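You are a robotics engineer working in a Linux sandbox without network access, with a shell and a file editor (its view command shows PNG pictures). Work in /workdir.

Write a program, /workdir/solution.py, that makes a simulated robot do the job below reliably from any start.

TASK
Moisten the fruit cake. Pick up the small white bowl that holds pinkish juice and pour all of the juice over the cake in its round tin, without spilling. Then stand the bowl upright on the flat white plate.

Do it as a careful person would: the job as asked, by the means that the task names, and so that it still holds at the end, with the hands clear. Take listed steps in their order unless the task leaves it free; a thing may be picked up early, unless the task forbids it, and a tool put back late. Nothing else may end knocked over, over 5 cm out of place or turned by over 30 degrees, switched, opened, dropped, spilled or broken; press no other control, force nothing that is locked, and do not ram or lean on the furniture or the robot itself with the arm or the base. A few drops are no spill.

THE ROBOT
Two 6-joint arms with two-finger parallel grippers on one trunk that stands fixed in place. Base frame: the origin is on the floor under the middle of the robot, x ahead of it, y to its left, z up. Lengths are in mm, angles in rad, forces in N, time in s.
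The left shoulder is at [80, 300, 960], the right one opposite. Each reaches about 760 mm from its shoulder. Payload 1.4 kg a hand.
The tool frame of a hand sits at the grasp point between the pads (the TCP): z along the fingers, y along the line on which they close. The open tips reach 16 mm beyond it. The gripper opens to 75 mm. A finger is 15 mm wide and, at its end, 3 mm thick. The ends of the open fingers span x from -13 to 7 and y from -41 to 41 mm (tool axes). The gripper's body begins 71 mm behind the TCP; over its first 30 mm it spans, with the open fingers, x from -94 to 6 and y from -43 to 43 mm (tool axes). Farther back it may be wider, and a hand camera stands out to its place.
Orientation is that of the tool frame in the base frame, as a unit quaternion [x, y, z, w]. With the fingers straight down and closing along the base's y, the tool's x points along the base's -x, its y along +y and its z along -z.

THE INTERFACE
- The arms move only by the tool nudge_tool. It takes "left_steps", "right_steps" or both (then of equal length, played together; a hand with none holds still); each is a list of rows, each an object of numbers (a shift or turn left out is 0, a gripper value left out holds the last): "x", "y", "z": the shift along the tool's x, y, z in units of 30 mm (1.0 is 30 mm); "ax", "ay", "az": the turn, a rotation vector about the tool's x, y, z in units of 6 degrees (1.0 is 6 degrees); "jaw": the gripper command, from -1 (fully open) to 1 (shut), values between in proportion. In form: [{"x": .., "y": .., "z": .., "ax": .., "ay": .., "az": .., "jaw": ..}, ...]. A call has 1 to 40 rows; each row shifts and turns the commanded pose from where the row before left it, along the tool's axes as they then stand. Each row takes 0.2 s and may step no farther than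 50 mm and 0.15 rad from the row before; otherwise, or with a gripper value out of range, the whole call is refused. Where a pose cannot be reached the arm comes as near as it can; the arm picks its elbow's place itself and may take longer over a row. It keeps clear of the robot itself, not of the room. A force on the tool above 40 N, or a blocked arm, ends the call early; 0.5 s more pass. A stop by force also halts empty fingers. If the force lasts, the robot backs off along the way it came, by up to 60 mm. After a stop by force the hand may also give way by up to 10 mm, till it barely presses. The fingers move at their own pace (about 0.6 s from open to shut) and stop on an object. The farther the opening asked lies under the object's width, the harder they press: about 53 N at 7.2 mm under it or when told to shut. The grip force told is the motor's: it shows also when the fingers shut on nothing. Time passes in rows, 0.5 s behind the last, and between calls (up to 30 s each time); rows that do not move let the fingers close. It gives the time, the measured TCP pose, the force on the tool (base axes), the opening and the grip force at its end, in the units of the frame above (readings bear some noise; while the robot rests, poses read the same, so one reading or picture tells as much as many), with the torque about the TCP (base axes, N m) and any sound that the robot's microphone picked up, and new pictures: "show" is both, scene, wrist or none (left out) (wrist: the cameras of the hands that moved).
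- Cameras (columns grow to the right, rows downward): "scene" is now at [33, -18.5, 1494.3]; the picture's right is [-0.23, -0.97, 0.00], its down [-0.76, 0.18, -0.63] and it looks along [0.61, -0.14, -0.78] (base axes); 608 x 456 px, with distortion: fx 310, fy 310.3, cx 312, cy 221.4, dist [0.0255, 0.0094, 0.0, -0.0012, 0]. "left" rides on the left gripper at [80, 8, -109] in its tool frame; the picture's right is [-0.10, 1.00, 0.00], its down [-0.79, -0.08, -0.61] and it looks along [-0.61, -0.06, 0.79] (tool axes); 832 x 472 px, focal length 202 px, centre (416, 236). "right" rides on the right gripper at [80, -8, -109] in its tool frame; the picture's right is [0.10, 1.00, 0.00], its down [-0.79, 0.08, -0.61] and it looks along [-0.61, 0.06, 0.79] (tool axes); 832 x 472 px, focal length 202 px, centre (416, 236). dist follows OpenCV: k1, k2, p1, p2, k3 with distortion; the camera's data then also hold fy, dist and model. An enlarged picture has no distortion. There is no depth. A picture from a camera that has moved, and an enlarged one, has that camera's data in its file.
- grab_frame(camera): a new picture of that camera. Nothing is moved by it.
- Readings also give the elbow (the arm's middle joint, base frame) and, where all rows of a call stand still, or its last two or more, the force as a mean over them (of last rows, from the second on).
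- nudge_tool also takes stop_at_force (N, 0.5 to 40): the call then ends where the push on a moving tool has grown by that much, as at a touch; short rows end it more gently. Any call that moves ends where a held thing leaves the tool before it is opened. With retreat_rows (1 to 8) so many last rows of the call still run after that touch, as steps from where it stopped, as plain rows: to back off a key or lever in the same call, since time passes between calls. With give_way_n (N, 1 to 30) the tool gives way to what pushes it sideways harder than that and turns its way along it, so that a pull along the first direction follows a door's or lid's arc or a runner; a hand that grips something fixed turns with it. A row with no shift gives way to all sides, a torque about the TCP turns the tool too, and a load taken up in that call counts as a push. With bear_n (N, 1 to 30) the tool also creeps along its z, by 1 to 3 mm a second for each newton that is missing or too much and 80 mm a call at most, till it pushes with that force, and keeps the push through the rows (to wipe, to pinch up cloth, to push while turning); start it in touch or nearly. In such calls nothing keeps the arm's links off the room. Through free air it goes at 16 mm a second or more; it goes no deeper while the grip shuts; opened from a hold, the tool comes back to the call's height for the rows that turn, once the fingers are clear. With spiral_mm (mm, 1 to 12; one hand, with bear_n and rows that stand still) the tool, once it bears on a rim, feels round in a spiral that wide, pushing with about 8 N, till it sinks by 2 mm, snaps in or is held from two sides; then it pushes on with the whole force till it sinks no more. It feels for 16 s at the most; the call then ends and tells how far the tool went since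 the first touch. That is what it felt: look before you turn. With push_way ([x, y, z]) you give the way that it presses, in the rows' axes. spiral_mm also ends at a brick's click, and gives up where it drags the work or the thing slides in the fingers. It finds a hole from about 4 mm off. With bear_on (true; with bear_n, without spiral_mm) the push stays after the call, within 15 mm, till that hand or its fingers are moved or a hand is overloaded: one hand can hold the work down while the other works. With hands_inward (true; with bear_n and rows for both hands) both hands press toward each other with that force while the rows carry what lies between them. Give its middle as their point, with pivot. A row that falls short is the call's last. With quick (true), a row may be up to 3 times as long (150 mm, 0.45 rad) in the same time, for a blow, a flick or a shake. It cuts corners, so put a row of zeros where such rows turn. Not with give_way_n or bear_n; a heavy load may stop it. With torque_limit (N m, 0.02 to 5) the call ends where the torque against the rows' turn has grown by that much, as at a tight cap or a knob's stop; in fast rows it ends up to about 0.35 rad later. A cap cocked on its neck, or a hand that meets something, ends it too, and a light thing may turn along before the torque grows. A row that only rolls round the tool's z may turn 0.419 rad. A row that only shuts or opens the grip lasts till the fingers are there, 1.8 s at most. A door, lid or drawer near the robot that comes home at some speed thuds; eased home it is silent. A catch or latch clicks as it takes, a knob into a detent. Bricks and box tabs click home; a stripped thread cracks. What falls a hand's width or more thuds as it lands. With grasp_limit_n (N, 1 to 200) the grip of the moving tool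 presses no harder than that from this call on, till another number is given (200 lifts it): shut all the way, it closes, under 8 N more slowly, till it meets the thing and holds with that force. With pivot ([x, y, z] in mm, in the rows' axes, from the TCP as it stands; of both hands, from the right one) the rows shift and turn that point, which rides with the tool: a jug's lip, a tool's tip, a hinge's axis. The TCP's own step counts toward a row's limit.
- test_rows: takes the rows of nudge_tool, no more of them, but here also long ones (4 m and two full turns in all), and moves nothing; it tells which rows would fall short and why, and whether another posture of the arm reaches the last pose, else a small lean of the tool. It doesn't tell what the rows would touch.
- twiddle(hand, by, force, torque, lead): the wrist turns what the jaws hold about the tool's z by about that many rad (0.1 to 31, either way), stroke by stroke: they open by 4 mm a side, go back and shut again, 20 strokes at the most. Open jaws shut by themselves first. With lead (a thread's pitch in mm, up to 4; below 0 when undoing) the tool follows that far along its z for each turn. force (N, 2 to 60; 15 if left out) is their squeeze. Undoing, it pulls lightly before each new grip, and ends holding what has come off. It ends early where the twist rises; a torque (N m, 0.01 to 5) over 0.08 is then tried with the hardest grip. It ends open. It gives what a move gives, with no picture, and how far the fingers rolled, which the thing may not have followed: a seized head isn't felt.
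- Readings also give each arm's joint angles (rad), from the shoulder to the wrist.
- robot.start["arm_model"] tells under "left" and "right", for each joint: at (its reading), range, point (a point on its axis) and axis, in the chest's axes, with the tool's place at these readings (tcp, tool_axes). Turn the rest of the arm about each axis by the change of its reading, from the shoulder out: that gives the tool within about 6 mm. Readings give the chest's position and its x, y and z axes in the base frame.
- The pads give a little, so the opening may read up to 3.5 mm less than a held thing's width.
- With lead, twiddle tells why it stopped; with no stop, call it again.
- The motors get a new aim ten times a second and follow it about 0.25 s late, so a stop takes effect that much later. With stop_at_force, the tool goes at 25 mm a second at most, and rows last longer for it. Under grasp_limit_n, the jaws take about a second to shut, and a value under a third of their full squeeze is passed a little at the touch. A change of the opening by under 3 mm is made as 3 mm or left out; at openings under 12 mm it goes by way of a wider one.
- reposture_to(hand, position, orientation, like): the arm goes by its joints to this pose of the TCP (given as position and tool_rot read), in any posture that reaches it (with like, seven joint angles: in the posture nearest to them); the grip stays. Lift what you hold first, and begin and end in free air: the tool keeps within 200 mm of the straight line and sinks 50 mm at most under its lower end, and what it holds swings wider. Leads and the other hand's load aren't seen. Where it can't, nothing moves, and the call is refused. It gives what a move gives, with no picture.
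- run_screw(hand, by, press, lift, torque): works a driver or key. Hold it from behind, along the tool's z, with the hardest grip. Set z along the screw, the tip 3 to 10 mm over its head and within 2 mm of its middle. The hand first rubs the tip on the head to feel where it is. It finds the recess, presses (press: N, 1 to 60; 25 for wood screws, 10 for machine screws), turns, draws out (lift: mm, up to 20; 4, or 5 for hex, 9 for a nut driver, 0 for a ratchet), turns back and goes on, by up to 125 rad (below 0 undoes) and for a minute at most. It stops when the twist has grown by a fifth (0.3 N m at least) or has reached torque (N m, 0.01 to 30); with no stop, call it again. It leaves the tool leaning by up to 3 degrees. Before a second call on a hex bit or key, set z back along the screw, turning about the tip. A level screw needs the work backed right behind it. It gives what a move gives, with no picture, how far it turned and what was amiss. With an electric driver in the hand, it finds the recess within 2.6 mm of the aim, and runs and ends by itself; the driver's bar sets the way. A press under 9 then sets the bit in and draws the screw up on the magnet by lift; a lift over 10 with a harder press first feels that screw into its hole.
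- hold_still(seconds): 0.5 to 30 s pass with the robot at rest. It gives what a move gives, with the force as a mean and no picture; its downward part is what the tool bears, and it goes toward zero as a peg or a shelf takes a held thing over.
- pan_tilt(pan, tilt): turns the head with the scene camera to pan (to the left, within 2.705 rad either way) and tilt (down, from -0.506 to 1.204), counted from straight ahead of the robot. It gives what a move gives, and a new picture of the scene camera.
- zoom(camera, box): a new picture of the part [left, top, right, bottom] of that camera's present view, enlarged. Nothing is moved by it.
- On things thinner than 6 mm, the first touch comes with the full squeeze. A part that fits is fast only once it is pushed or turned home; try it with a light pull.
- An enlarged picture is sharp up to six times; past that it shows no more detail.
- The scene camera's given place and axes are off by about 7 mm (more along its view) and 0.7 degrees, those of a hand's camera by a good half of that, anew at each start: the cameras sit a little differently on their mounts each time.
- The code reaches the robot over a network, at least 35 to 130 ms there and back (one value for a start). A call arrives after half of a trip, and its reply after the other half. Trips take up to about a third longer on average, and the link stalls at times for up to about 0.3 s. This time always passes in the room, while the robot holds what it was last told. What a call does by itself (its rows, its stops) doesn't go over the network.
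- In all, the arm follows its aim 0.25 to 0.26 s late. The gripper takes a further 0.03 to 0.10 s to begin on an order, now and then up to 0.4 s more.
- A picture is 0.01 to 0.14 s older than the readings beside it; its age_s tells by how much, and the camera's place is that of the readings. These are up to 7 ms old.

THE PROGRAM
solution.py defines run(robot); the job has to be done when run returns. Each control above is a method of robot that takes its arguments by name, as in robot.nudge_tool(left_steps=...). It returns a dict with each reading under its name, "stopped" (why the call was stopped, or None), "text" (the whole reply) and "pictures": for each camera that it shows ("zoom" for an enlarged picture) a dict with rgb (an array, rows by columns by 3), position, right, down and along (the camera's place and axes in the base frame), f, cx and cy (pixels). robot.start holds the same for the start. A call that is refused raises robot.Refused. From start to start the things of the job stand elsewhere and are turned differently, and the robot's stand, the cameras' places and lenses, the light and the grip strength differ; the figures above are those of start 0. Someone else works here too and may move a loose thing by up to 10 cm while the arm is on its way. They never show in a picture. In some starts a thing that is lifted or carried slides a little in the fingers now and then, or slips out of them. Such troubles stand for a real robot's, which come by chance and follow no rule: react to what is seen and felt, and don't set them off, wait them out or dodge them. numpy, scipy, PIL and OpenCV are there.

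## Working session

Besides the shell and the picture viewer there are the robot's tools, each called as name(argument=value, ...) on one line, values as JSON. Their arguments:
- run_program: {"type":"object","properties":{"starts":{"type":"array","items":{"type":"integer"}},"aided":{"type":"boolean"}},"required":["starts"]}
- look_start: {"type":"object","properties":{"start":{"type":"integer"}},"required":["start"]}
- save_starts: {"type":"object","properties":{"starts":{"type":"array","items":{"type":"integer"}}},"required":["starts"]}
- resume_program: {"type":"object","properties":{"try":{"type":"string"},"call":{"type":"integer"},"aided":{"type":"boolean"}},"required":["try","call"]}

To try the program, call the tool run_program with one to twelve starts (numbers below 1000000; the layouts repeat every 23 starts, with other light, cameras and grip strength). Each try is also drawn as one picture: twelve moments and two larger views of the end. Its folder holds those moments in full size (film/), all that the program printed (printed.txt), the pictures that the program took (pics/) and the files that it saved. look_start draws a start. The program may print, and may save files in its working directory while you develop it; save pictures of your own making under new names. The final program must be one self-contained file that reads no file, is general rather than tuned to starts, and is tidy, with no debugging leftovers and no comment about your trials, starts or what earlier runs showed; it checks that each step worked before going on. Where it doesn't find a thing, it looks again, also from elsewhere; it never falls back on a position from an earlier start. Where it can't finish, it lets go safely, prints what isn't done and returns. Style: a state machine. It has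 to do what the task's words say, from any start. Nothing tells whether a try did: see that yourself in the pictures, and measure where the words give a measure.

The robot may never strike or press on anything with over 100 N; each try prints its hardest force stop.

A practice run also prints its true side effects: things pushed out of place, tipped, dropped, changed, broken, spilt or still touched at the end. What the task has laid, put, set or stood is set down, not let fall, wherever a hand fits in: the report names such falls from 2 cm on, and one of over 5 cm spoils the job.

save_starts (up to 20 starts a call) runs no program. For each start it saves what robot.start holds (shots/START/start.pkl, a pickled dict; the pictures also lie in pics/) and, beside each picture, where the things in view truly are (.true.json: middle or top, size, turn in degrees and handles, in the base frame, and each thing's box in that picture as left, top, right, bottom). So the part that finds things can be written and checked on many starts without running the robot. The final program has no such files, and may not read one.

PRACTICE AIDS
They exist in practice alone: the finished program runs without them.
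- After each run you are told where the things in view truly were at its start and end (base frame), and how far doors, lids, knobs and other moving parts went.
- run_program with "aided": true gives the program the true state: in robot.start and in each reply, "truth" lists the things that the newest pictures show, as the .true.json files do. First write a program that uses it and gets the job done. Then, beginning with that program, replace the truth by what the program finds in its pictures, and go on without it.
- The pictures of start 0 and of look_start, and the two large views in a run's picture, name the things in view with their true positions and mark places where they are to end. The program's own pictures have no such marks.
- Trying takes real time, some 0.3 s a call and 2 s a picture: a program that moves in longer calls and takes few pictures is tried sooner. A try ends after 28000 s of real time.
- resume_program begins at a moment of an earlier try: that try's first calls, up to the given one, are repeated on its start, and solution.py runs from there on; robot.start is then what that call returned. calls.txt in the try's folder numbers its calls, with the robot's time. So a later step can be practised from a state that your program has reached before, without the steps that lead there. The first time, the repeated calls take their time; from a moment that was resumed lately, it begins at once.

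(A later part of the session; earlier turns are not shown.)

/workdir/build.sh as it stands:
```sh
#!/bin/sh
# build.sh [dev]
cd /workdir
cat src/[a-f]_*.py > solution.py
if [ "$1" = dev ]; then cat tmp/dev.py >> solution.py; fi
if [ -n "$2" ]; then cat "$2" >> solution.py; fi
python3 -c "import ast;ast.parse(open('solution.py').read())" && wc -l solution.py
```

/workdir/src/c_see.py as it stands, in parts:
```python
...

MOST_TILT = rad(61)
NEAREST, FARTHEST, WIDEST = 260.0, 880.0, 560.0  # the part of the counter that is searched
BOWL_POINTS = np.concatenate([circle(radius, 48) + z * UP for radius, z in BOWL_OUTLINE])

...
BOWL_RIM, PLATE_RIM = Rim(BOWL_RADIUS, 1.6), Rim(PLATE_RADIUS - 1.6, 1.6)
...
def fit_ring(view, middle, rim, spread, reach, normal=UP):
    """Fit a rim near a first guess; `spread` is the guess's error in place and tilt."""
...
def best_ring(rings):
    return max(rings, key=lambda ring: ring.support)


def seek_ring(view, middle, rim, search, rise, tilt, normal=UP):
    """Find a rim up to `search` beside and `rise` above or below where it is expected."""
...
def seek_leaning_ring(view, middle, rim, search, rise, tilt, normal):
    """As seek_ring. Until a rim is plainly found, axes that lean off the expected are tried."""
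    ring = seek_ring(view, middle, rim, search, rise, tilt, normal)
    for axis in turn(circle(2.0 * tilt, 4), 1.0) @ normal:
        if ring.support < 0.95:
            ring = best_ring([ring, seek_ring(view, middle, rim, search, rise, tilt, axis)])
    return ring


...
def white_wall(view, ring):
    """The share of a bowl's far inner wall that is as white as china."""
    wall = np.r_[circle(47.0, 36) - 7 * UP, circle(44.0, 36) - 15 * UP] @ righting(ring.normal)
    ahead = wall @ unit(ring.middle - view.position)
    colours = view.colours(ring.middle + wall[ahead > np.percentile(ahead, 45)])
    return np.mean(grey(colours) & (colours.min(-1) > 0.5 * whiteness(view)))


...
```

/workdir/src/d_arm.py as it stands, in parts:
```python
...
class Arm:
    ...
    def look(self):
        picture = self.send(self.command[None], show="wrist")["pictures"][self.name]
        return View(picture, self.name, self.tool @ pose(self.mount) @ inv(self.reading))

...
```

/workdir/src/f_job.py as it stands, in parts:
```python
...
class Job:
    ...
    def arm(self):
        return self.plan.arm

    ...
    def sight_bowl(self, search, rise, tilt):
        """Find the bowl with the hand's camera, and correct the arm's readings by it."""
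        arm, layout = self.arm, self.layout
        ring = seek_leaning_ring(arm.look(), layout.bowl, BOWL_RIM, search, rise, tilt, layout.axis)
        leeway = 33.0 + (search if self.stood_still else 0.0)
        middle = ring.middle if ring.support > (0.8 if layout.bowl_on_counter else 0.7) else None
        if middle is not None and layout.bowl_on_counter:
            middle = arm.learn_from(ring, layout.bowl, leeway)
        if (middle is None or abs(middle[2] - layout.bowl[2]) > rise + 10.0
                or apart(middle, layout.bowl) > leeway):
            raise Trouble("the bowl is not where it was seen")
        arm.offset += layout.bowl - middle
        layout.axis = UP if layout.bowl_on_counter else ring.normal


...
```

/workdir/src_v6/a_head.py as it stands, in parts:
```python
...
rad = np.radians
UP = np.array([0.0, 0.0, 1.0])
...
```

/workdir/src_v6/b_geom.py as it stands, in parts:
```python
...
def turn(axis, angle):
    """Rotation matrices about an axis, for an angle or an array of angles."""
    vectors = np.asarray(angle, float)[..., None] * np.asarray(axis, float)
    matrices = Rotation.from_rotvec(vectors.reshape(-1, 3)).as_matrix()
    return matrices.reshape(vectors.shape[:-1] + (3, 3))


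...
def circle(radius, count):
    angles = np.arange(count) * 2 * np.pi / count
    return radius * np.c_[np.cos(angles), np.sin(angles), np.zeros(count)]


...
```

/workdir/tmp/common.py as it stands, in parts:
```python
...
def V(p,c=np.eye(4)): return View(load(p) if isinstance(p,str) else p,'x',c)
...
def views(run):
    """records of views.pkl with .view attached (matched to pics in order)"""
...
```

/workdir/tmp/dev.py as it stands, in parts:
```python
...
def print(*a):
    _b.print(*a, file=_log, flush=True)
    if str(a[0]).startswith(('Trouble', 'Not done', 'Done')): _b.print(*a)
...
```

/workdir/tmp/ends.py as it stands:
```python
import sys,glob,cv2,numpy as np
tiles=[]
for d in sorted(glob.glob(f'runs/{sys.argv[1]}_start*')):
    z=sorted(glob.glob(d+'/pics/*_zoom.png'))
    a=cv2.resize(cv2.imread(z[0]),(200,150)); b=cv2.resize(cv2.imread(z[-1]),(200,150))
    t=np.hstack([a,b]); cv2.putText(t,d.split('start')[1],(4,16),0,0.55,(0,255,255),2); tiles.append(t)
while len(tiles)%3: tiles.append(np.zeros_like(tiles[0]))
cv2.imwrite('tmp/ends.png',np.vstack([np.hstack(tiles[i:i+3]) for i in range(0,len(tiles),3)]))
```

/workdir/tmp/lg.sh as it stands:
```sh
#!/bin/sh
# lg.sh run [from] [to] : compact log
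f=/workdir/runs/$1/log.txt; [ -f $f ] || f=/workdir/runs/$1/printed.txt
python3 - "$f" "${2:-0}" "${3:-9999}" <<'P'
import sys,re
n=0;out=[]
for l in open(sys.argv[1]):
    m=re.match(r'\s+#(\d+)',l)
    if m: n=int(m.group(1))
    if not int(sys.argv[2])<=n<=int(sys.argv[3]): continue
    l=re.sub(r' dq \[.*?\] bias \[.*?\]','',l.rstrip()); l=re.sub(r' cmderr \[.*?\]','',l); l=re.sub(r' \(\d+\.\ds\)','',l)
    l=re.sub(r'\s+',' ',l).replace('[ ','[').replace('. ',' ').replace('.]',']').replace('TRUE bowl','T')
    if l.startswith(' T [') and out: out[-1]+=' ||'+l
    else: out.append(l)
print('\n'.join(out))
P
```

```bash
cd /workdir && python3 - <<'E'
def sub(f,a,b):
    s=open(f).read(); assert s.count(a)==1,(f,a,s.count(a)); open(f,'w').write(s.replace(a,b))
sub('src/c_see.py','''MOST_TILT = rad(61)
''','''MOST_TILT = rad(61)
PLAIN = 0.95  # a rim with this much support needs no other proof
''')
sub('src/c_see.py','if ring.support < 0.95:','if ring.support < PLAIN:')
sub('src/f_job.py','''        ring = seek_leaning_ring(arm.look(), layout.bowl, BOWL_RIM, search, rise, tilt, layout.axis)
        leeway = 33.0 + (search if self.stood_still else 0.0)
        middle = ring.middle if ring.support > (0.8 if layout.bowl_on_counter else 0.7) else None
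''','''        view = arm.look()
        ring = seek_leaning_ring(view, layout.bowl, BOWL_RIM, search, rise, tilt, layout.axis)
        least = 0.8 if layout.bowl_on_counter else 0.7
        found = ring.support > (least if white_wall(view, ring) > 0.9 else PLAIN)
        middle = ring.middle if found else None
        leeway = 33.0 + (search if self.stood_still else 0.0)
''')
E
./build.sh dev && awk 'length>100' src/*.py; sed -n '/def sight_bowl/,/^def run/p' src/f_job.py
python3 - <<'E'
exec(open('/workdir/tmp/common.py').read())
ims=[]
for run,n in (('027_start296',55),('027_start296',135),('020_start106',42),('020_start106',45),('024_start233',10),('026_start246',41)):
    vs,pics=views(run)
    v=[v for v in vs if v['kind']=='ring' and v['n']==n][0]
    w=V(v['pic'],v['correction'])
    r=seek_leaning_ring(w,v['guess'],BOWL_RIM,*((70.,66.,.1) if v['args'][0]==70 else (24.,18.,.05)),UP)
    print(run,n,'old',v['middle']-v['guess'],np.degrees(v['normal'][:2]),'new',r.middle-v['guess'],np.degrees(r.normal[:2]),round(r.support,2),white_wall(w,r))
E
```

```text
1460 solution.py
    def sight_bowl(self, search, rise, tilt):
        """Find the bowl with the hand's camera, and correct the arm's readings by it."""
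        arm, layout = self.arm, self.layout
        view = arm.look()
        ring = seek_leaning_ring(view, layout.bowl, BOWL_RIM, search, rise, tilt, layout.axis)
        least = 0.8 if layout.bowl_on_counter else 0.7
        found = ring.support > (least if white_wall(view, ring) > 0.9 else PLAIN)
        middle = ring.middle if found else None
        leeway = 33.0 + (search if self.stood_still else 0.0)
        if middle is not None and layout.bowl_on_counter:
            middle = arm.learn_from(ring, layout.bowl, leeway)
        if (middle is None or abs(middle[2] - layout.bowl[2]) > rise + 10.0
                or apart(middle, layout.bowl) > leeway):
            raise Trouble("the bowl is not where it was seen")
        arm.offset += layout.bowl - middle
        layout.axis = UP if layout.bowl_on_counter else ring.normal


def run(robot):
027_start296 55 old [-7.8 10.3  9.5] [-0.8 -5.8] new [-7.7 10.4  9.4] [-0.8 -5.8] 0.84 1.0
027_start296 135 old [0.1 0.3 4.8] [-1.4  0.1] new [0.1 0.3 4.8] [-1.4  0.1] 0.83 1.0
020_start106 42 old [13.2  0.9 14. ] [-2.   1.6] new [13.4  1.  13.9] [-2.   1.5] 0.92 1.0
020_start106 45 old [ 1.7 -3.8  0.5] [-0.1  0.2] new [ 1.7 -3.8  0.5] [-0.1  0.2] 0.89 1.0
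024_start233 10 old [ 3.9 -7.2 -5.5] [ 1.8 -0.6] new [-10.7  -4.3  15.1] [-8.3 -7.9] 0.87 1.0
026_start246 41 old [ 0.7 -0.2  0.4] [2.4 2. ] new [ 0.7 -0.1  0.5] [2.4 1.9] 0.88 1.0
```

```bash
cd /workdir && python3 - <<'E'
def sub(f,a,b):
    s=open(f).read(); assert s.count(a)==1,(f,a,s.count(a)); open(f,'w').write(s.replace(a,b))
sub('src/c_see.py','''PLAIN = 0.95  # a rim with this much support needs no other proof
''','')
sub('src/c_see.py','''    """As seek_ring. Until a rim is plainly found, axes that lean off the expected are tried."""
    ring = seek_ring(view, middle, rim, search, rise, tilt, normal)
    for axis in turn(circle(2.0 * tilt, 4), 1.0) @ normal:
        if ring.support < PLAIN:
            ring = best_ring([ring, seek_ring(view, middle, rim, search, rise, tilt, axis)])
    return ring
''','''    """As seek_ring, but a rim that leans off the expected axis wins if it fits much better."""
    ring = seek_ring(view, middle, rim, search, rise, tilt, normal)
    if ring.support > 0.9:
        return ring
    leaning = best_ring(seek_ring(view, middle, rim, search, rise, tilt, axis)
                        for axis in turn(circle(2.0 * tilt, 4), 1.0) @ normal)
    return leaning if leaning.support > ring.support + 0.1 else ring
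''')
sub('src/f_job.py','(least if white_wall(view, ring) > 0.9 else PLAIN)','(least if white_wall(view, ring) > 0.9 else 0.95)')
E
./build.sh dev && awk 'length>100' src/*.py; time python3 tmp/t11.py
python3 - <<'E'
exec(open('/workdir/tmp/common.py').read())
n=0
for d in sorted(glob.glob('runs/02[0-9]_start*')):
    if not os.path.exists(d+'/views.pkl'): continue
    run=os.path.basename(d); vs,pics=views(run); seen=set()
    for v in vs:
        if v['kind']=='ring' and v['camera']!='scene' and v['radius']==52 and v['args'][0] in (70.,24.):
            w=V(v['pic'],v['correction']); old=fit_ring(w,v['middle'],BOWL_RIM,(1.,.005),2.5,v['normal'])
            if old.support<.96 or v['args'][0]==70:
                r=seek_leaning_ring(w,v['guess'],BOWL_RIM,*((70.,66.,.1) if v['args'][0]==70 else (24.,18.,.05)),v['args'][3]); n+=1
                if norm(r.middle-v['middle'])>3 or norm(r.normal-v['normal'])>.02: print(run,v['n'],'old',v['middle']-v['guess'],np.degrees(v['normal'][:2]),round(old.support,2),'new',r.middle-v['guess'],np.degrees(r.normal[:2]),round(r.support,2),white_wall(w,r))
print(n,'sightings compared')
E
```

```text
1460 solution.py
('024_start230', 10, [('miss sup 0.74 tilt 6.8', 7.575206211000001)], array([  1. , -10.7,  56.3]))
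('024_start230', -8, [('miss sup 0.99 tilt 2.8', 1.3580354230000005)], array([ 62.8, -24.4,  60.3]))
('024_start230', 12, [('miss sup 0.75 tilt 11.7', 7.250662480999999)], array([18.7, 22. , 73.6]))
('024_start233', -8, [('WRONG 31 12.4', 7.779417951)], array([ -9.5, -13.9, -25.9]))
126 1.9244070033095244
022_start175 36 old [ 26.3  12.6 -23.4] [-1.7  2.4] 0.72 new [-42.3  17.1 -72.3] [ 7.1 -3. ] 1.0 1.0
024_start230 10 old [18.1 -1.  41.5] [ 5.7 -1.3] 0.69 new [ 62.9 -36.   66.8] [12.1 -0.5] 0.85 0.1
132 sightings compared
real	2m15.052s
user	3m57.941s
sys	0m14.342s
```

```bash
cd /workdir && sh tmp/lg.sh 022_start175 8 48 | cut -c1-190
```

```text
 #8 zoom {'camera': 'scene', 'box': [257, 130, 346, 197]} t=None
 seek_ring: R52 [752 32.3 947.3] off [5.7 -0.6 -5.6] tilt [0.3 0 ] sup 1.00
 juice_share: 0.262 wall 1.00
== approach
 best_plan: left finger 1 lean 60 skew 12 yaw 210 pours False cost 10.42
 #9 l 21r t=26.8 at [591.7 68.4 1051.9] spare 9 w 48.9 F 4
 #10 l 1r t=27.6 at [591.6 68.4 1051.4] spare 9 w 48.9 F 4
 seek_ring: R52 [746.1 49.8 918.6] off [-5.6 17.6 -28.9] tilt [5.8 -1.3] sup 1.00
 twist [1.1 -5.9 0 ] 12.0 middle [758.8 46.9 947.5]
 best_plan: left finger 1 lean 63 skew 20 yaw 200 pours False cost 14.51
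== aim
 #11 l 12r t=32.2 at [683 53.1 1022.6] spare 7 w 52.9 F 4
 #12 l 1r t=33.0 at [683 53.1 1022.7] spare 7 w 52.9 F 2
 seek_ring: R52 [767.2 41 945.9] off [8.5 -5.8 -1.6] tilt [1.2 0.4] sup 1.00
 twist [1.9 -6.8 0 ] 12.0 middle [768.8 41.6 947.5]
 best_plan: None
 best_plan: left finger 1 lean 63 skew 40 yaw 185 pours False cost 17.95
== take
 #13 l 15r t=37.6 at [718.3 40.7 949.1] spare 1 w 61.0 F 8
 #14 l 4r t=39.0 at [718.3 41.4 953.3] spare 3 w 61.0 F 11
 #15 l 6r t=40.8 at [719.1 39 948.5] spare 1 w 61.0 F 7
 #16 l 4r t=42.3 at [715.1 38 939.9] spare 1 w 61.0 F 4
 TRUE MOVED side plate [508 228 911] -> [509 228 915]
 #17 l 6r t=47.7 at [711.8 39.1 929.8] spare 1 w 0.0 F 7 || T [732 70 932] tilt 45
 TRUE MOVED side plate [509 228 915] -> [511 225 922]
 #18 l 6r t=49.5 at [711.9 39.1 929.9] spare 1 w 0.0 F 6
Trouble in take: the bowl's wall is not between the fingers
== recover
== let_go
 #19 l 6r t=51.9 at [709.2 39.9 933.8] spare 2 w 44.6 F 4 || T [762 69 925] tilt 0
 TRUE MOVED side plate [511 225 922] -> [510 226 918]
 #20 l 11r t=54.6 at [681.5 51.2 970.4] spare 2 w 44.6 F 3
 TRUE MOVED side plate [510 226 918] -> [509 228 910]
== survey
 #21 l 9r t=57.0 at [638.6 68.4 1043.3] spare 3 w 44.6 F 2
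 #22 l 21r t=61.8 at [267.7 562.4 1163.6] spare 190 w 75.1 F 1
 #23 pan_tilt {'pan': 0.0, 'tilt': 0.85} t=62.9
 seek_ring: R118 [608.7 -242.6 972.9] off [-23.3 5.4 -2.1] tilt [-0.3 -0.1] sup 1.00
 find_plate: [528.1 234.3 920 ]
 #24 zoom {'camera': 'scene', 'box': [248, 137, 337, 203]} t=None
 seek_ring: R52 [743.8 40.4 955 ] off [-6.5 -28.5 16.8] tilt [-0.1 -0 ] sup 0.26
 juice_share: 0.182 wall 0.78
 #25 zoom {'camera': 'scene', 'box': [247, 127, 335, 193]} t=None
 seek_ring: R52 [784.6 73.6 946.7] off [7.3 -0.5 -6.5] tilt [0.3 0.2] sup 1.00
 juice_share: 0.160 wall 1.00
== approach
 best_plan: None
 best_plan: left finger 1 lean 63 skew 20 yaw 200 pours False cost 15.59
 #27 reposture_to (array([606.6, 122.8, 1018.8]), array([607.3, 124.4, 1017.8]), None) t=74.3
 #27 l 20r t=74.3 at [607.3 124.4 1029.8] spare 1 w 52.9 F 4
 #28 l 1r t=75.1 at [609.9 123.2 1040.5] spare 1 w 52.9 F 3
 seek_ring: R52 [753.2 85.7 889.1] off [-30.3 12.2 -58.4] tilt [6 -2.9] sup 1.00
 twist [1.9 -6.8 0 ] 12.0 middle None REJECTED
Trouble in approach: the bowl is not where it was seen
== recover
== survey
 #29 l 4r t=78.1 at [599.5 127.4 1050.8] spare 1 w 52.9 F 3
 #31 reposture_to (array([268 , 562.1, 1161.3]), array([267.6, 562.2, 1152.5]), None) t=83.8
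 #31 l 19r t=83.8 at [267.6 562.2 1164.5] spare 191 w 75.1 F 4
 #32 pan_tilt {'pan': 0.0, 'tilt': 0.85} t=84.8
 seek_ring: R118 [609.2 -242.8 972.4] off [-22.8 5.2 -2.6] tilt [-0.4 -0.1] sup 1.00
 find_plate: [528.2 234.3 920 ]
 #33 zoom {'camera': 'scene', 'box': [248, 137, 337, 203]} t=None
 seek_ring: R52 [748.5 40.3 951.7] off [-1.8 -28.6 13.6] tilt [-0.3 -0.5] sup 0.23
 juice_share: 0.176 wall 0.78
 #34 zoom {'camera': 'scene', 'box': [247, 128, 335, 193]} t=None
 seek_ring: R52 [785.4 73.7 946.2] off [8 -0.4 -7 ] tilt [0.3 0.2] sup 1.00
 juice_share: 0.161 wall 1.00
== approach
 best_plan: None
 best_plan: left finger 1 lean 63 skew 20 yaw 200 pours False cost 15.60
 #35 l 19r t=94.8 at [588.5 131.8 1049.2] spare 2 w 52.9 F 7
 #36 l 1r t=95.5 at [590.9 130.8 1046.2] spare 2 w 52.9 F 10
 seek_ring: R52 [810 86.1 924.1] off [26.3 12.6 -23.4] tilt [-1.7 2.4] sup 0.74
Trouble in approach: the bowl is not where it was seen
== recover
== survey
 #37 l 4r t=98.9 at [584.4 133.7 1053.2] spare 2 w 52.9 F 2
 #38 l 19r t=103.5 at [267.3 561.6 1153.9] spare 194 w 75.1 F 7
 #39 pan_tilt {'pan': 0.0, 'tilt': 0.85} t=104.6
 seek_ring: R118 [608.6 -242.5 973 ] off [-23.4 5.5 -2 ] tilt [-0.3 -0.1] sup 1.00
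 find_plate: [528.1 234.3 920 ]
 #40 zoom {'camera': 'scene', 'box': [248, 137, 337, 203]} t=None
 seek_ring: R52 [747.8 40.5 951.7] off [-2.4 -28.4 13.6] tilt [-0.1 -0.4] sup 0.27
 juice_share: 0.182 wall 0.78
 #41 zoom {'camera': 'scene', 'box': [247, 128, 335, 193]} t=None
 seek_ring: R52 [785.3 73.7 946.2] off [8.2 -0.4 -7 ] tilt [0.3 0.2] sup 1.00
 juice_share: 0.161 wall 1.00
== approach
 best_plan: None
 best_plan: left finger 1 lean 63 skew 20 yaw 200 pours False cost 15.58
 #42 l 19r t=114.9 at [570.9 139.3 1074.3] spare 2 w 52.9 F 4
 #43 l 1r t=115.7 at [574.1 138.1 1074.8] spare 2 w 52.9 F 10
 seek_ring: R52 [754.6 86.2 906 ] off [-29.1 12.6 -41.5] tilt [3.7 -1.8] sup 1.00
 twist [1.9 -6.8 0 ] 12.0 middle None REJECTED
Trouble in approach: the bowl is not where it was seen
== recover
== survey
 #44 l 19r t=121.2 at [266.6 560.9 1163.9] spare 191 w 75.1 F 3
 #45 pan_tilt {'pan': 0.0, 'tilt': 0.85} t=122.2
 seek_ring: R118 [608.7 -242.6 972.9] off [-23.3 5.4 -2.1] tilt [-0.4 -0.2] sup 1.00
 find_plate: [528.2 234.3 920 ]
 #46 zoom {'camera': 'scene', 'box': [248, 137, 337, 203]} t=None
 seek_ring: R52 [748.4 86.7 931.5] off [-1.8 17.8 -6.7] tilt [2.2 -0.9] sup 0.21
 juice_share: 0.241 wall 0.55
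 #47 zoom {'camera': 'scene', 'box': [247, 128, 335, 193]} t=None
 seek_ring: R52 [785.1 73.7 946.4] off [7.6 -0.6 -6.6] tilt [0.3 0.2] sup 1.00
 juice_share: 0.161 wall 1.00
== give_up
== recover
== survey
Not done: the juice has not been poured over the cake.
Not done: the bowl does not stand upright on the plate.
```

```bash
cd /workdir && ./build.sh && awk 'length>100' solution.py; grep -c -E "truth|_Proxy|open\(" solution.py; python3 -m pyflakes solution.py 2>&1 | head; diff solution_clean_v1.py solution.py; cp solution.py solution_clean_v2.py
```

```text
1382 solution.py
0
python3.13: No module named pyflakes
368a369,378
> def seek_leaning_ring(view, middle, rim, search, rise, tilt, normal):
>     """As seek_ring, but a rim that leans off the expected axis wins if it fits much better."""
>     ring = seek_ring(view, middle, rim, search, rise, tilt, normal)
>     if ring.support > 0.9:
>         return ring
>     leaning = best_ring(seek_ring(view, middle, rim, search, rise, tilt, axis)
>                         for axis in turn(circle(2.0 * tilt, 4), 1.0) @ normal)
>     return leaning if leaning.support > ring.support + 0.1 else ring
> 
> 
509c519
< MOST_TWIST, MOST_RISE = rad(12), 36.0
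---
> MOST_TWIST, MOST_RISE = rad(15), 60.0
662c672
<     def learn_from(self, ring, height):
---
>     def learn_from(self, ring, expected, leeway):
668c678,679
<         if norm(twist) > MOST_TWIST or abs(height - middle[2]) > MOST_RISE:
---
>         if (norm(twist) > MOST_TWIST or abs(expected[2] - middle[2]) > MOST_RISE
>                 or apart(middle + self.offset, expected) > leeway):
670c681
<         self.twist, self.offset[2] = twist, height - middle[2]
---
>         self.twist, self.offset[2] = twist, expected[2] - middle[2]
1050c1061
<         self.sight_bowl(70.0, 48.0, 0.1)
---
>         self.sight_bowl(70.0, 66.0, 0.1)
1135c1146
<         middle, axes = self.bowl[:3, 3], turn(disc(rad(12), rad(12)), 1.0) @ self.bowl[:3, 2]
---
>         middle, axis = self.bowl[:3, 3], self.bowl[:3, 2]
1137c1148
<         ring = best_ring(seek_ring(close, middle, BOWL_RIM, 36.0, 0.0, 0.08, axis) for axis in axes)
---
>         ring = seek_leaning_ring(close, middle, BOWL_RIM, 36.0, 0.0, 0.1, axis)
1149,1150c1160,1162
<             ring = seek_ring(self.look_past_bowl(), self.layout.plate, PLATE_RIM, 120.0, 6.0, 0.03)
<             middle = self.arm.learn_from(ring, PLATE_TOP) if ring.support > 0.8 else None
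---
>             former = self.layout.plate
>             ring = seek_leaning_ring(self.look_past_bowl(), former, PLATE_RIM, 120.0, 6.0, 0.03, UP)
>             middle = self.arm.learn_from(ring, former, 150.0) if ring.support > 0.8 else None
1354,1355c1366,1371
<         ring = seek_ring(arm.look(), layout.bowl, BOWL_RIM, search, rise, tilt, layout.axis)
<         middle = ring.middle if ring.support > (0.8 if layout.bowl_on_counter else 0.7) else None
---
>         view = arm.look()
>         ring = seek_leaning_ring(view, layout.bowl, BOWL_RIM, search, rise, tilt, layout.axis)
>         least = 0.8 if layout.bowl_on_counter else 0.7
>         found = ring.support > (least if white_wall(view, ring) > 0.9 else 0.95)
>         middle = ring.middle if found else None
>         leeway = 33.0 + (search if self.stood_still else 0.0)
1357c1373
<             middle = arm.learn_from(ring, layout.bowl[2])
---
>             middle = arm.learn_from(ring, layout.bowl, leeway)
1359c1375
<                 or apart(middle, layout.bowl) > (search if self.stood_still else 0.0) + 33.0):
---
>                 or apart(middle, layout.bowl) > leeway):
```

run_program(starts=[1012,1013,1014,1015,1016,1017,1018,1019,1020,1021,1022,1023])

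```text
start 1012: the program ran to its end; ended at 128 s after 55 calls; force stops 0; side effects: none; picture: runs/030_start1012/film.png
truly, at the start (base frame, mm): small bowl middle [483.0, -22.0, 925.0], turned -94.0 degrees; cake tin middle [567.0, -279.0, 937.0], turned -58.0 degrees; plate top [427.0, 159.0, 906.0], turned 174.0 degrees; teaspoon middle [430.0, 399.0, 906.0], turned -90.0 degrees; side plate middle [427.0, 159.0, 910.0], turned 174.0 degrees; top drawer middle [532.0, 400.0, 779.0], slid to 0.0 (shut 0.0, open 475.0); fruit cake middle [568.0, -278.0, 930.0]; pastry brush middle [662.0, 105.0, 906.0], turned 4.0 degrees
truly, at the end (base frame, mm): small bowl middle [439.0, 171.0, 931.0], turned -81.0 degrees; cake tin middle [567.0, -279.0, 937.0], turned -58.0 degrees; plate top [427.0, 159.0, 906.0], turned 174.0 degrees; teaspoon middle [430.0, 399.0, 906.0], turned -90.0 degrees
truly, parts that move: top drawer slides from 0 (shut) to 475 (open) mm: 0 at the start, 0 to 0 on the way, 0 at the end; second drawer slides from 0 (shut) to 475 (open) mm: 0 at the start, 0 to 0 on the way, 0 at the end
Done: the juice is on the cake and the bowl stands on the plate.

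start 1013: the program ran to its end; ended at 127 s after 52 calls; force stops 0; side effects: none; picture: runs/030_start1013/film.png
truly, at the start (base frame, mm): small bowl middle [687.0, -17.0, 925.0], turned -28.0 degrees; cake tin middle [536.0, -279.0, 937.0], turned 84.0 degrees; plate top [448.0, 59.0, 906.0], turned 105.0 degrees; teaspoon middle [480.0, 399.0, 906.0], turned -90.0 degrees; fruit cake middle [535.0, -279.0, 930.0]; side plate middle [448.0, 59.0, 910.0], turned 105.0 degrees; top drawer middle [582.0, 400.0, 779.0], slid to 0.0 (shut 0.0, open 475.0); right middle cupboard door middle [384.0, -349.0, 511.0], turned to 0.0 degrees (shut 0.0, open 108.0); second drawer middle [582.0, 400.0, 635.0], slid to 0.0 (shut 0.0, open 475.0)
truly, at the end (base frame, mm): small bowl middle [445.0, 58.0, 931.0], turned -13.0 degrees; cake tin middle [536.0, -279.0, 937.0], turned 84.0 degrees; plate top [448.0, 59.0, 906.0], turned 105.0 degrees; teaspoon middle [480.0, 399.0, 906.0], turned -90.0 degrees; fruit cake middle [535.0, -279.0, 930.0]
truly, parts that move: top drawer slides from 0 (shut) to 475 (open) mm: 0 at the start, 0 to 0 on the way, 0 at the end; right middle cupboard door turns from 0 (shut) to 108 (open) degrees: 0 at the start, 0 to 0 on the way, 0 at the end; second drawer slides from 0 (shut) to 475 (open) mm: 0 at the start, 0 to 0 on the way, 0 at the end
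Done: the juice is on the cake and the bowl stands on the plate.

start 1014: the program ran to its end; ended at 186 s after 81 calls; force stops 0; side effects: none; picture: runs/030_start1014/film.png
truly, at the start (base frame, mm): small bowl middle [659.0, 58.0, 925.0], turned -179.0 degrees; cake tin middle [447.0, -200.0, 937.0], turned -97.0 degrees; plate top [454.0, 231.0, 906.0], turned 111.0 degrees; side plate middle [454.0, 231.0, 910.0], turned 111.0 degrees; fruit cake middle [448.0, -200.0, 930.0]; teaspoon middle [480.0, 499.0, 906.0], turned -90.0 degrees; top drawer middle [582.0, 500.0, 779.0], slid to 0.0 (shut 0.0, open 475.0); right middle cupboard door middle [384.0, -249.0, 511.0], turned to 0.0 degrees (shut 0.0, open 108.0); left middle cupboard door middle [384.0, 49.0, 511.0], turned to 0.0 degrees (shut 0.0, open 108.0); pastry brush middle [712.0, 205.0, 906.0], turned 4.0 degrees; right cupboard drawer middle [582.0, -700.0, 779.0], slid to 0.0 (shut 0.0, open 475.0)
truly, at the end (base frame, mm): small bowl middle [458.0, 227.0, 931.0], turned -170.0 degrees; cake tin middle [447.0, -200.0, 937.0], turned -97.0 degrees; plate top [454.0, 231.0, 906.0], turned 111.0 degrees; teaspoon middle [480.0, 499.0, 906.0], turned -90.0 degrees
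truly, parts that move: top drawer slides from 0 (shut) to 475 (open) mm: 0 at the start, 0 to 0 on the way, 0 at the end; right middle cupboard door turns from 0 (shut) to 108 (open) degrees: 0 at the start, 0 to 0 on the way, 0 at the end; left middle cupboard door turns from 0 (shut) to 108 (open) degrees: 0 at the start, 0 to 0 on the way, 0 at the end; right cupboard drawer slides from 0 (shut) to 475 (open) mm: 0 at the start, 0 to 0 on the way, 0 at the end
Done: the juice is on the cake and the bowl stands on the plate.

start 1015: the program ran to its end; ended at 133 s after 55 calls; force stops 0; side effects: none; picture: runs/030_start1015/film.png
truly, at the start (base frame, mm): small bowl middle [461.0, -9.0, 925.0], turned 162.0 degrees; cake tin middle [408.0, -244.0, 937.0], turned -91.0 degrees; plate top [403.0, 191.0, 906.0], turned -96.0 degrees; side plate middle [403.0, 191.0, 910.0], turned -96.0 degrees; teaspoon middle [430.0, 399.0, 906.0], turned -90.0 degrees; fruit cake middle [409.0, -244.0, 930.0]; top drawer middle [532.0, 400.0, 779.0], slid to 0.0 (shut 0.0, open 475.0); pastry brush middle [662.0, 105.0, 906.0], turned 4.0 degrees
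truly, at the end (base frame, mm): small bowl middle [405.0, 207.0, 931.0], turned -167.0 degrees; cake tin middle [408.0, -244.0, 937.0], turned -91.0 degrees; plate top [403.0, 191.0, 906.0], turned -96.0 degrees; teaspoon middle [430.0, 399.0, 906.0], turned -90.0 degrees; fruit cake middle [409.0, -244.0, 930.0]
truly, parts that move: top drawer slides from 0 (shut) to 475 (open) mm: 0 at the start, 0 to 0 on the way, 0 at the end; left middle cupboard door turns from 0 (shut) to 108 (open) degrees: 0 at the start, 0 to 0 on the way, 0 at the end; second drawer slides from 0 (shut) to 475 (open) mm: 0 at the start, 0 to 0 on the way, 0 at the end
Done: the juice is on the cake and the bowl stands on the plate.

start 1016: the program ran to its end; ended at 186 s after 83 calls; force stops 0; side effects: none; picture: runs/030_start1016/film.png
truly, at the start (base frame, mm): small bowl middle [530.0, -30.0, 925.0], turned -90.0 degrees; cake tin middle [533.0, -265.0, 937.0], turned -53.0 degrees; plate top [421.0, 162.0, 906.0], turned -78.0 degrees; teaspoon middle [430.0, 399.0, 906.0], turned -90.0 degrees; side plate middle [421.0, 162.0, 910.0], turned -78.0 degrees; top drawer middle [532.0, 400.0, 779.0], slid to 0.0 (shut 0.0, open 475.0); fruit cake middle [533.0, -264.0, 930.0]; pastry brush middle [662.0, 105.0, 906.0], turned 4.0 degrees
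truly, at the end (base frame, mm): small bowl middle [421.0, 164.0, 931.0], turned -55.0 degrees; cake tin middle [533.0, -265.0, 937.0], turned -53.0 degrees; plate top [421.0, 162.0, 906.0], turned -78.0 degrees; teaspoon middle [430.0, 399.0, 906.0], turned -90.0 degrees; fruit cake middle [533.0, -264.0, 930.0]
truly, parts that move: top drawer slides from 0 (shut) to 475 (open) mm: 0 at the start, 0 to 0 on the way, 0 at the end; second drawer slides from 0 (shut) to 475 (open) mm: 0 at the start, 0 to 0 on the way, 0 at the end
Done: the juice is on the cake and the bowl stands on the plate.

start 1017: the program ran to its end; ended at 134 s after 54 calls; force stops 0; side effects: none; picture: runs/030_start1017/film.png
truly, at the start (base frame, mm): small bowl middle [634.0, 24.0, 925.0], turned -92.0 degrees; cake tin middle [699.0, -240.0, 937.0], turned 146.0 degrees; plate top [482.0, 248.0, 906.0], turned -177.0 degrees; side plate middle [482.0, 248.0, 910.0], turned -177.0 degrees; teaspoon middle [480.0, 449.0, 906.0], turned -90.0 degrees; top drawer middle [582.0, 450.0, 779.0], slid to 0.0 (shut 0.0, open 475.0); right middle cupboard door middle [384.0, -299.0, 511.0], turned to 0.0 degrees (shut 0.0, open 108.0); fruit cake middle [699.0, -241.0, 930.0]; second drawer middle [582.0, 450.0, 635.0], slid to 0.0 (shut 0.0, open 475.0); pastry brush middle [712.0, 155.0, 906.0], turned 4.0 degrees
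truly, at the end (base frame, mm): small bowl middle [480.0, 259.0, 931.0], turned -53.0 degrees; cake tin middle [699.0, -240.0, 937.0], turned 146.0 degrees; plate top [482.0, 248.0, 906.0], turned -177.0 degrees; teaspoon middle [480.0, 449.0, 906.0], turned -90.0 degrees
truly, parts that move: top drawer slides from 0 (shut) to 475 (open) mm: 0 at the start, 0 to 0 on the way, 0 at the end; right middle cupboard door turns from 0 (shut) to 108 (open) degrees: 0 at the start, 0 to 0 on the way, 0 at the end; second drawer slides from 0 (shut) to 475 (open) mm: 0 at the start, 0 to 0 on the way, 0 at the end
Done: the juice is on the cake and the bowl stands on the plate.

start 1018: the program ran to its end; ended at 132 s after 51 calls; force stops 0; side effects: none; picture: runs/030_start1018/film.png
truly, at the start (base frame, mm): small bowl middle [536.0, 125.0, 925.0], turned -12.0 degrees; cake tin middle [520.0, -125.0, 937.0], turned 67.0 degrees; plate top [550.0, 300.0, 906.0], turned -90.0 degrees; side plate middle [550.0, 300.0, 910.0], turned -90.0 degrees; fruit cake middle [519.0, -125.0, 930.0]; teaspoon middle [530.0, 549.0, 906.0], turned -90.0 degrees; right middle cupboard door middle [434.0, -199.0, 511.0], turned to 0.0 degrees (shut 0.0, open 108.0); top drawer middle [632.0, 550.0, 779.0], slid to 0.0 (shut 0.0, open 475.0); left middle cupboard door middle [434.0, 99.0, 511.0], turned to 0.0 degrees (shut 0.0, open 108.0)
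truly, at the end (base frame, mm): small bowl middle [549.0, 302.0, 931.0], turned 8.0 degrees; cake tin middle [520.0, -125.0, 937.0], turned 67.0 degrees; plate top [550.0, 300.0, 906.0], turned -90.0 degrees; teaspoon middle [530.0, 549.0, 906.0], turned -90.0 degrees
truly, parts that move: right middle cupboard door turns from 0 (shut) to 108 (open) degrees: 0 at the start, 0 to 0 on the way, 0 at the end; top drawer slides from 0 (shut) to 475 (open) mm: 0 at the start, 0 to 0 on the way, 0 at the end; left middle cupboard door turns from 0 (shut) to 108 (open) degrees: 0 at the start, 0 to 0 on the way, 0 at the end; second drawer slides from 0 (shut) to 475 (open) mm: 0 at the start, 0 to 0 on the way, 0 at the end
Done: the juice is on the cake and the bowl stands on the plate.

start 1019: the program ran to its end; ended at 173 s after 76 calls; force stops 0; side effects: none; picture: runs/030_start1019/film.png
truly, at the start (base frame, mm): small bowl middle [474.0, -20.0, 925.0], turned 178.0 degrees; cake tin middle [511.0, -310.0, 937.0], turned 172.0 degrees; plate top [407.0, 177.0, 906.0], turned -69.0 degrees; teaspoon middle [430.0, 399.0, 906.0], turned -90.0 degrees; side plate middle [407.0, 177.0, 910.0], turned -69.0 degrees; fruit cake middle [511.0, -311.0, 930.0]; top drawer middle [532.0, 400.0, 779.0], slid to 0.0 (shut 0.0, open 475.0); pastry brush middle [662.0, 105.0, 906.0], turned 4.0 degrees
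truly, at the end (base frame, mm): small bowl middle [408.0, 181.0, 931.0], turned -170.0 degrees; cake tin middle [511.0, -310.0, 937.0], turned 172.0 degrees; plate top [407.0, 177.0, 906.0], turned -69.0 degrees; teaspoon middle [430.0, 399.0, 906.0], turned -90.0 degrees; fruit cake middle [511.0, -311.0, 930.0]
truly, parts that move: top drawer slides from 0 (shut) to 475 (open) mm: 0 at the start, 0 to 0 on the way, 0 at the end; left middle cupboard door turns from 0 (shut) to 108 (open) degrees: 0 at the start, 0 to 0 on the way, 0 at the end; second drawer slides from 0 (shut) to 475 (open) mm: 0 at the start, 0 to 0 on the way, 0 at the end
Done: the juice is on the cake and the bowl stands on the plate.

start 1020: the program ran to its end; ended at 122 s after 52 calls; force stops 0; side effects: none; picture: runs/030_start1020/film.png
truly, at the start (base frame, mm): small bowl middle [653.0, -7.0, 925.0], turned 59.0 degrees; cake tin middle [572.0, -263.0, 937.0], turned -65.0 degrees; plate top [401.0, 179.0, 906.0], turned 74.0 degrees; side plate middle [401.0, 179.0, 910.0], turned 74.0 degrees; teaspoon middle [430.0, 399.0, 906.0], turned -90.0 degrees; top drawer middle [532.0, 400.0, 779.0], slid to 0.0 (shut 0.0, open 475.0); fruit cake middle [573.0, -262.0, 930.0]; pastry brush middle [662.0, 105.0, 906.0], turned 4.0 degrees
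truly, at the end (base frame, mm): small bowl middle [401.0, 180.0, 931.0], turned 91.0 degrees; cake tin middle [572.0, -263.0, 937.0], turned -65.0 degrees; plate top [401.0, 179.0, 906.0], turned 75.0 degrees; teaspoon middle [430.0, 399.0, 906.0], turned -90.0 degrees
truly, parts that move: top drawer slides from 0 (shut) to 475 (open) mm: 0 at the start, 0 to 0 on the way, 0 at the end; second drawer slides from 0 (shut) to 475 (open) mm: 0 at the start, 0 to 0 on the way, 0 at the end
Done: the juice is on the cake and the bowl stands on the plate.

start 1021: the program ran to its end; ended at 134 s after 57 calls; force stops 0; side effects: none; picture: runs/030_start1021/film.png
truly, at the start (base frame, mm): small bowl middle [668.0, 53.0, 925.0], turned -29.0 degrees; cake tin middle [620.0, -160.0, 937.0], turned 87.0 degrees; plate top [474.0, 284.0, 906.0], turned -75.0 degrees; side plate middle [474.0, 284.0, 910.0], turned -75.0 degrees; teaspoon middle [480.0, 499.0, 906.0], turned -90.0 degrees; fruit cake middle [619.0, -160.0, 930.0]; top drawer middle [582.0, 500.0, 779.0], slid to 0.0 (shut 0.0, open 475.0); right middle cupboard door middle [384.0, -249.0, 511.0], turned to 0.0 degrees (shut 0.0, open 108.0); second drawer middle [582.0, 500.0, 635.0], slid to 0.0 (shut 0.0, open 475.0); pastry brush middle [712.0, 205.0, 906.0], turned 4.0 degrees
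truly, at the end (base frame, mm): small bowl middle [472.0, 280.0, 931.0], turned 15.0 degrees; cake tin middle [620.0, -160.0, 937.0], turned 87.0 degrees; plate top [474.0, 284.0, 906.0], turned -75.0 degrees; teaspoon middle [480.0, 499.0, 906.0], turned -90.0 degrees; side plate middle [474.0, 284.0, 910.0], turned -75.0 degrees
truly, parts that move: top drawer slides from 0 (shut) to 475 (open) mm: 0 at the start, 0 to 0 on the way, 0 at the end; right middle cupboard door turns from 0 (shut) to 108 (open) degrees: 0 at the start, 0 to 0 on the way, 0 at the end; second drawer slides from 0 (shut) to 475 (open) mm: 0 at the start, 0 to 0 on the way, 0 at the end
Done: the juice is on the cake and the bowl stands on the plate.

start 1022: the program ran to its end; ended at 126 s after 51 calls; force stops 0; side effects: none; picture: runs/030_start1022/film.png
truly, at the start (base frame, mm): small bowl middle [576.0, -19.0, 925.0], turned -95.0 degrees; cake tin middle [588.0, -253.0, 937.0], turned 8.0 degrees; plate top [392.0, 199.0, 906.0], turned 82.0 degrees; side plate middle [392.0, 199.0, 910.0], turned 82.0 degrees; teaspoon middle [430.0, 449.0, 906.0], turned -90.0 degrees; top drawer middle [532.0, 450.0, 779.0], slid to 0.0 (shut 0.0, open 475.0); pastry brush middle [662.0, 155.0, 906.0], turned 4.0 degrees; fruit cake middle [588.0, -252.0, 930.0]
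truly, at the end (base frame, mm): small bowl middle [390.0, 210.0, 931.0], turned -62.0 degrees; cake tin middle [588.0, -253.0, 937.0], turned 8.0 degrees; plate top [392.0, 199.0, 906.0], turned 82.0 degrees; teaspoon middle [430.0, 449.0, 906.0], turned -90.0 degrees; side plate middle [392.0, 199.0, 910.0], turned 82.0 degrees
truly, parts that move: top drawer slides from 0 (shut) to 475 (open) mm: 0 at the start, 0 to 0 on the way, 0 at the end; second drawer slides from 0 (shut) to 475 (open) mm: 0 at the start, 0 to 0 on the way, 0 at the end
Done: the juice is on the cake and the bowl stands on the plate.

start 1023: the program ran to its end; ended at 128 s after 53 calls; force stops 0; side effects: none; picture: runs/030_start1023/film.png
truly, at the start (base frame, mm): small bowl middle [458.0, 10.0, 925.0], turned 88.0 degrees; cake tin middle [398.0, -271.0, 937.0], turned 173.0 degrees; plate top [413.0, 212.0, 906.0], turned -11.0 degrees; side plate middle [413.0, 212.0, 910.0], turned -11.0 degrees; teaspoon middle [430.0, 449.0, 906.0], turned -90.0 degrees; fruit cake middle [397.0, -272.0, 930.0]; top drawer middle [532.0, 450.0, 779.0], slid to 0.0 (shut 0.0, open 475.0); pastry brush middle [662.0, 155.0, 906.0], turned 4.0 degrees
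truly, at the end (base frame, mm): small bowl middle [411.0, 212.0, 931.0], turned 108.0 degrees; cake tin middle [398.0, -271.0, 937.0], turned 173.0 degrees; plate top [413.0, 212.0, 906.0], turned -11.0 degrees; teaspoon middle [430.0, 449.0, 906.0], turned -90.0 degrees; fruit cake middle [397.0, -272.0, 930.0]; side plate middle [413.0, 212.0, 910.0], turned -11.0 degrees
truly, parts that move: top drawer slides from 0 (shut) to 475 (open) mm: 0 at the start, 0 to 0 on the way, 0 at the end; left middle cupboard door turns from 0 (shut) to 108 (open) degrees: 0 at the start, 0 to 0 on the way, 0 at the end; second drawer slides from 0 (shut) to 475 (open) mm: 0 at the start, 0 to 0 on the way, 0 at the end
Done: the juice is on the cake and the bowl stands on the plate.
```

```bash
cd /workdir && python3 tmp/ends.py 030
```

```text
(no output)
```

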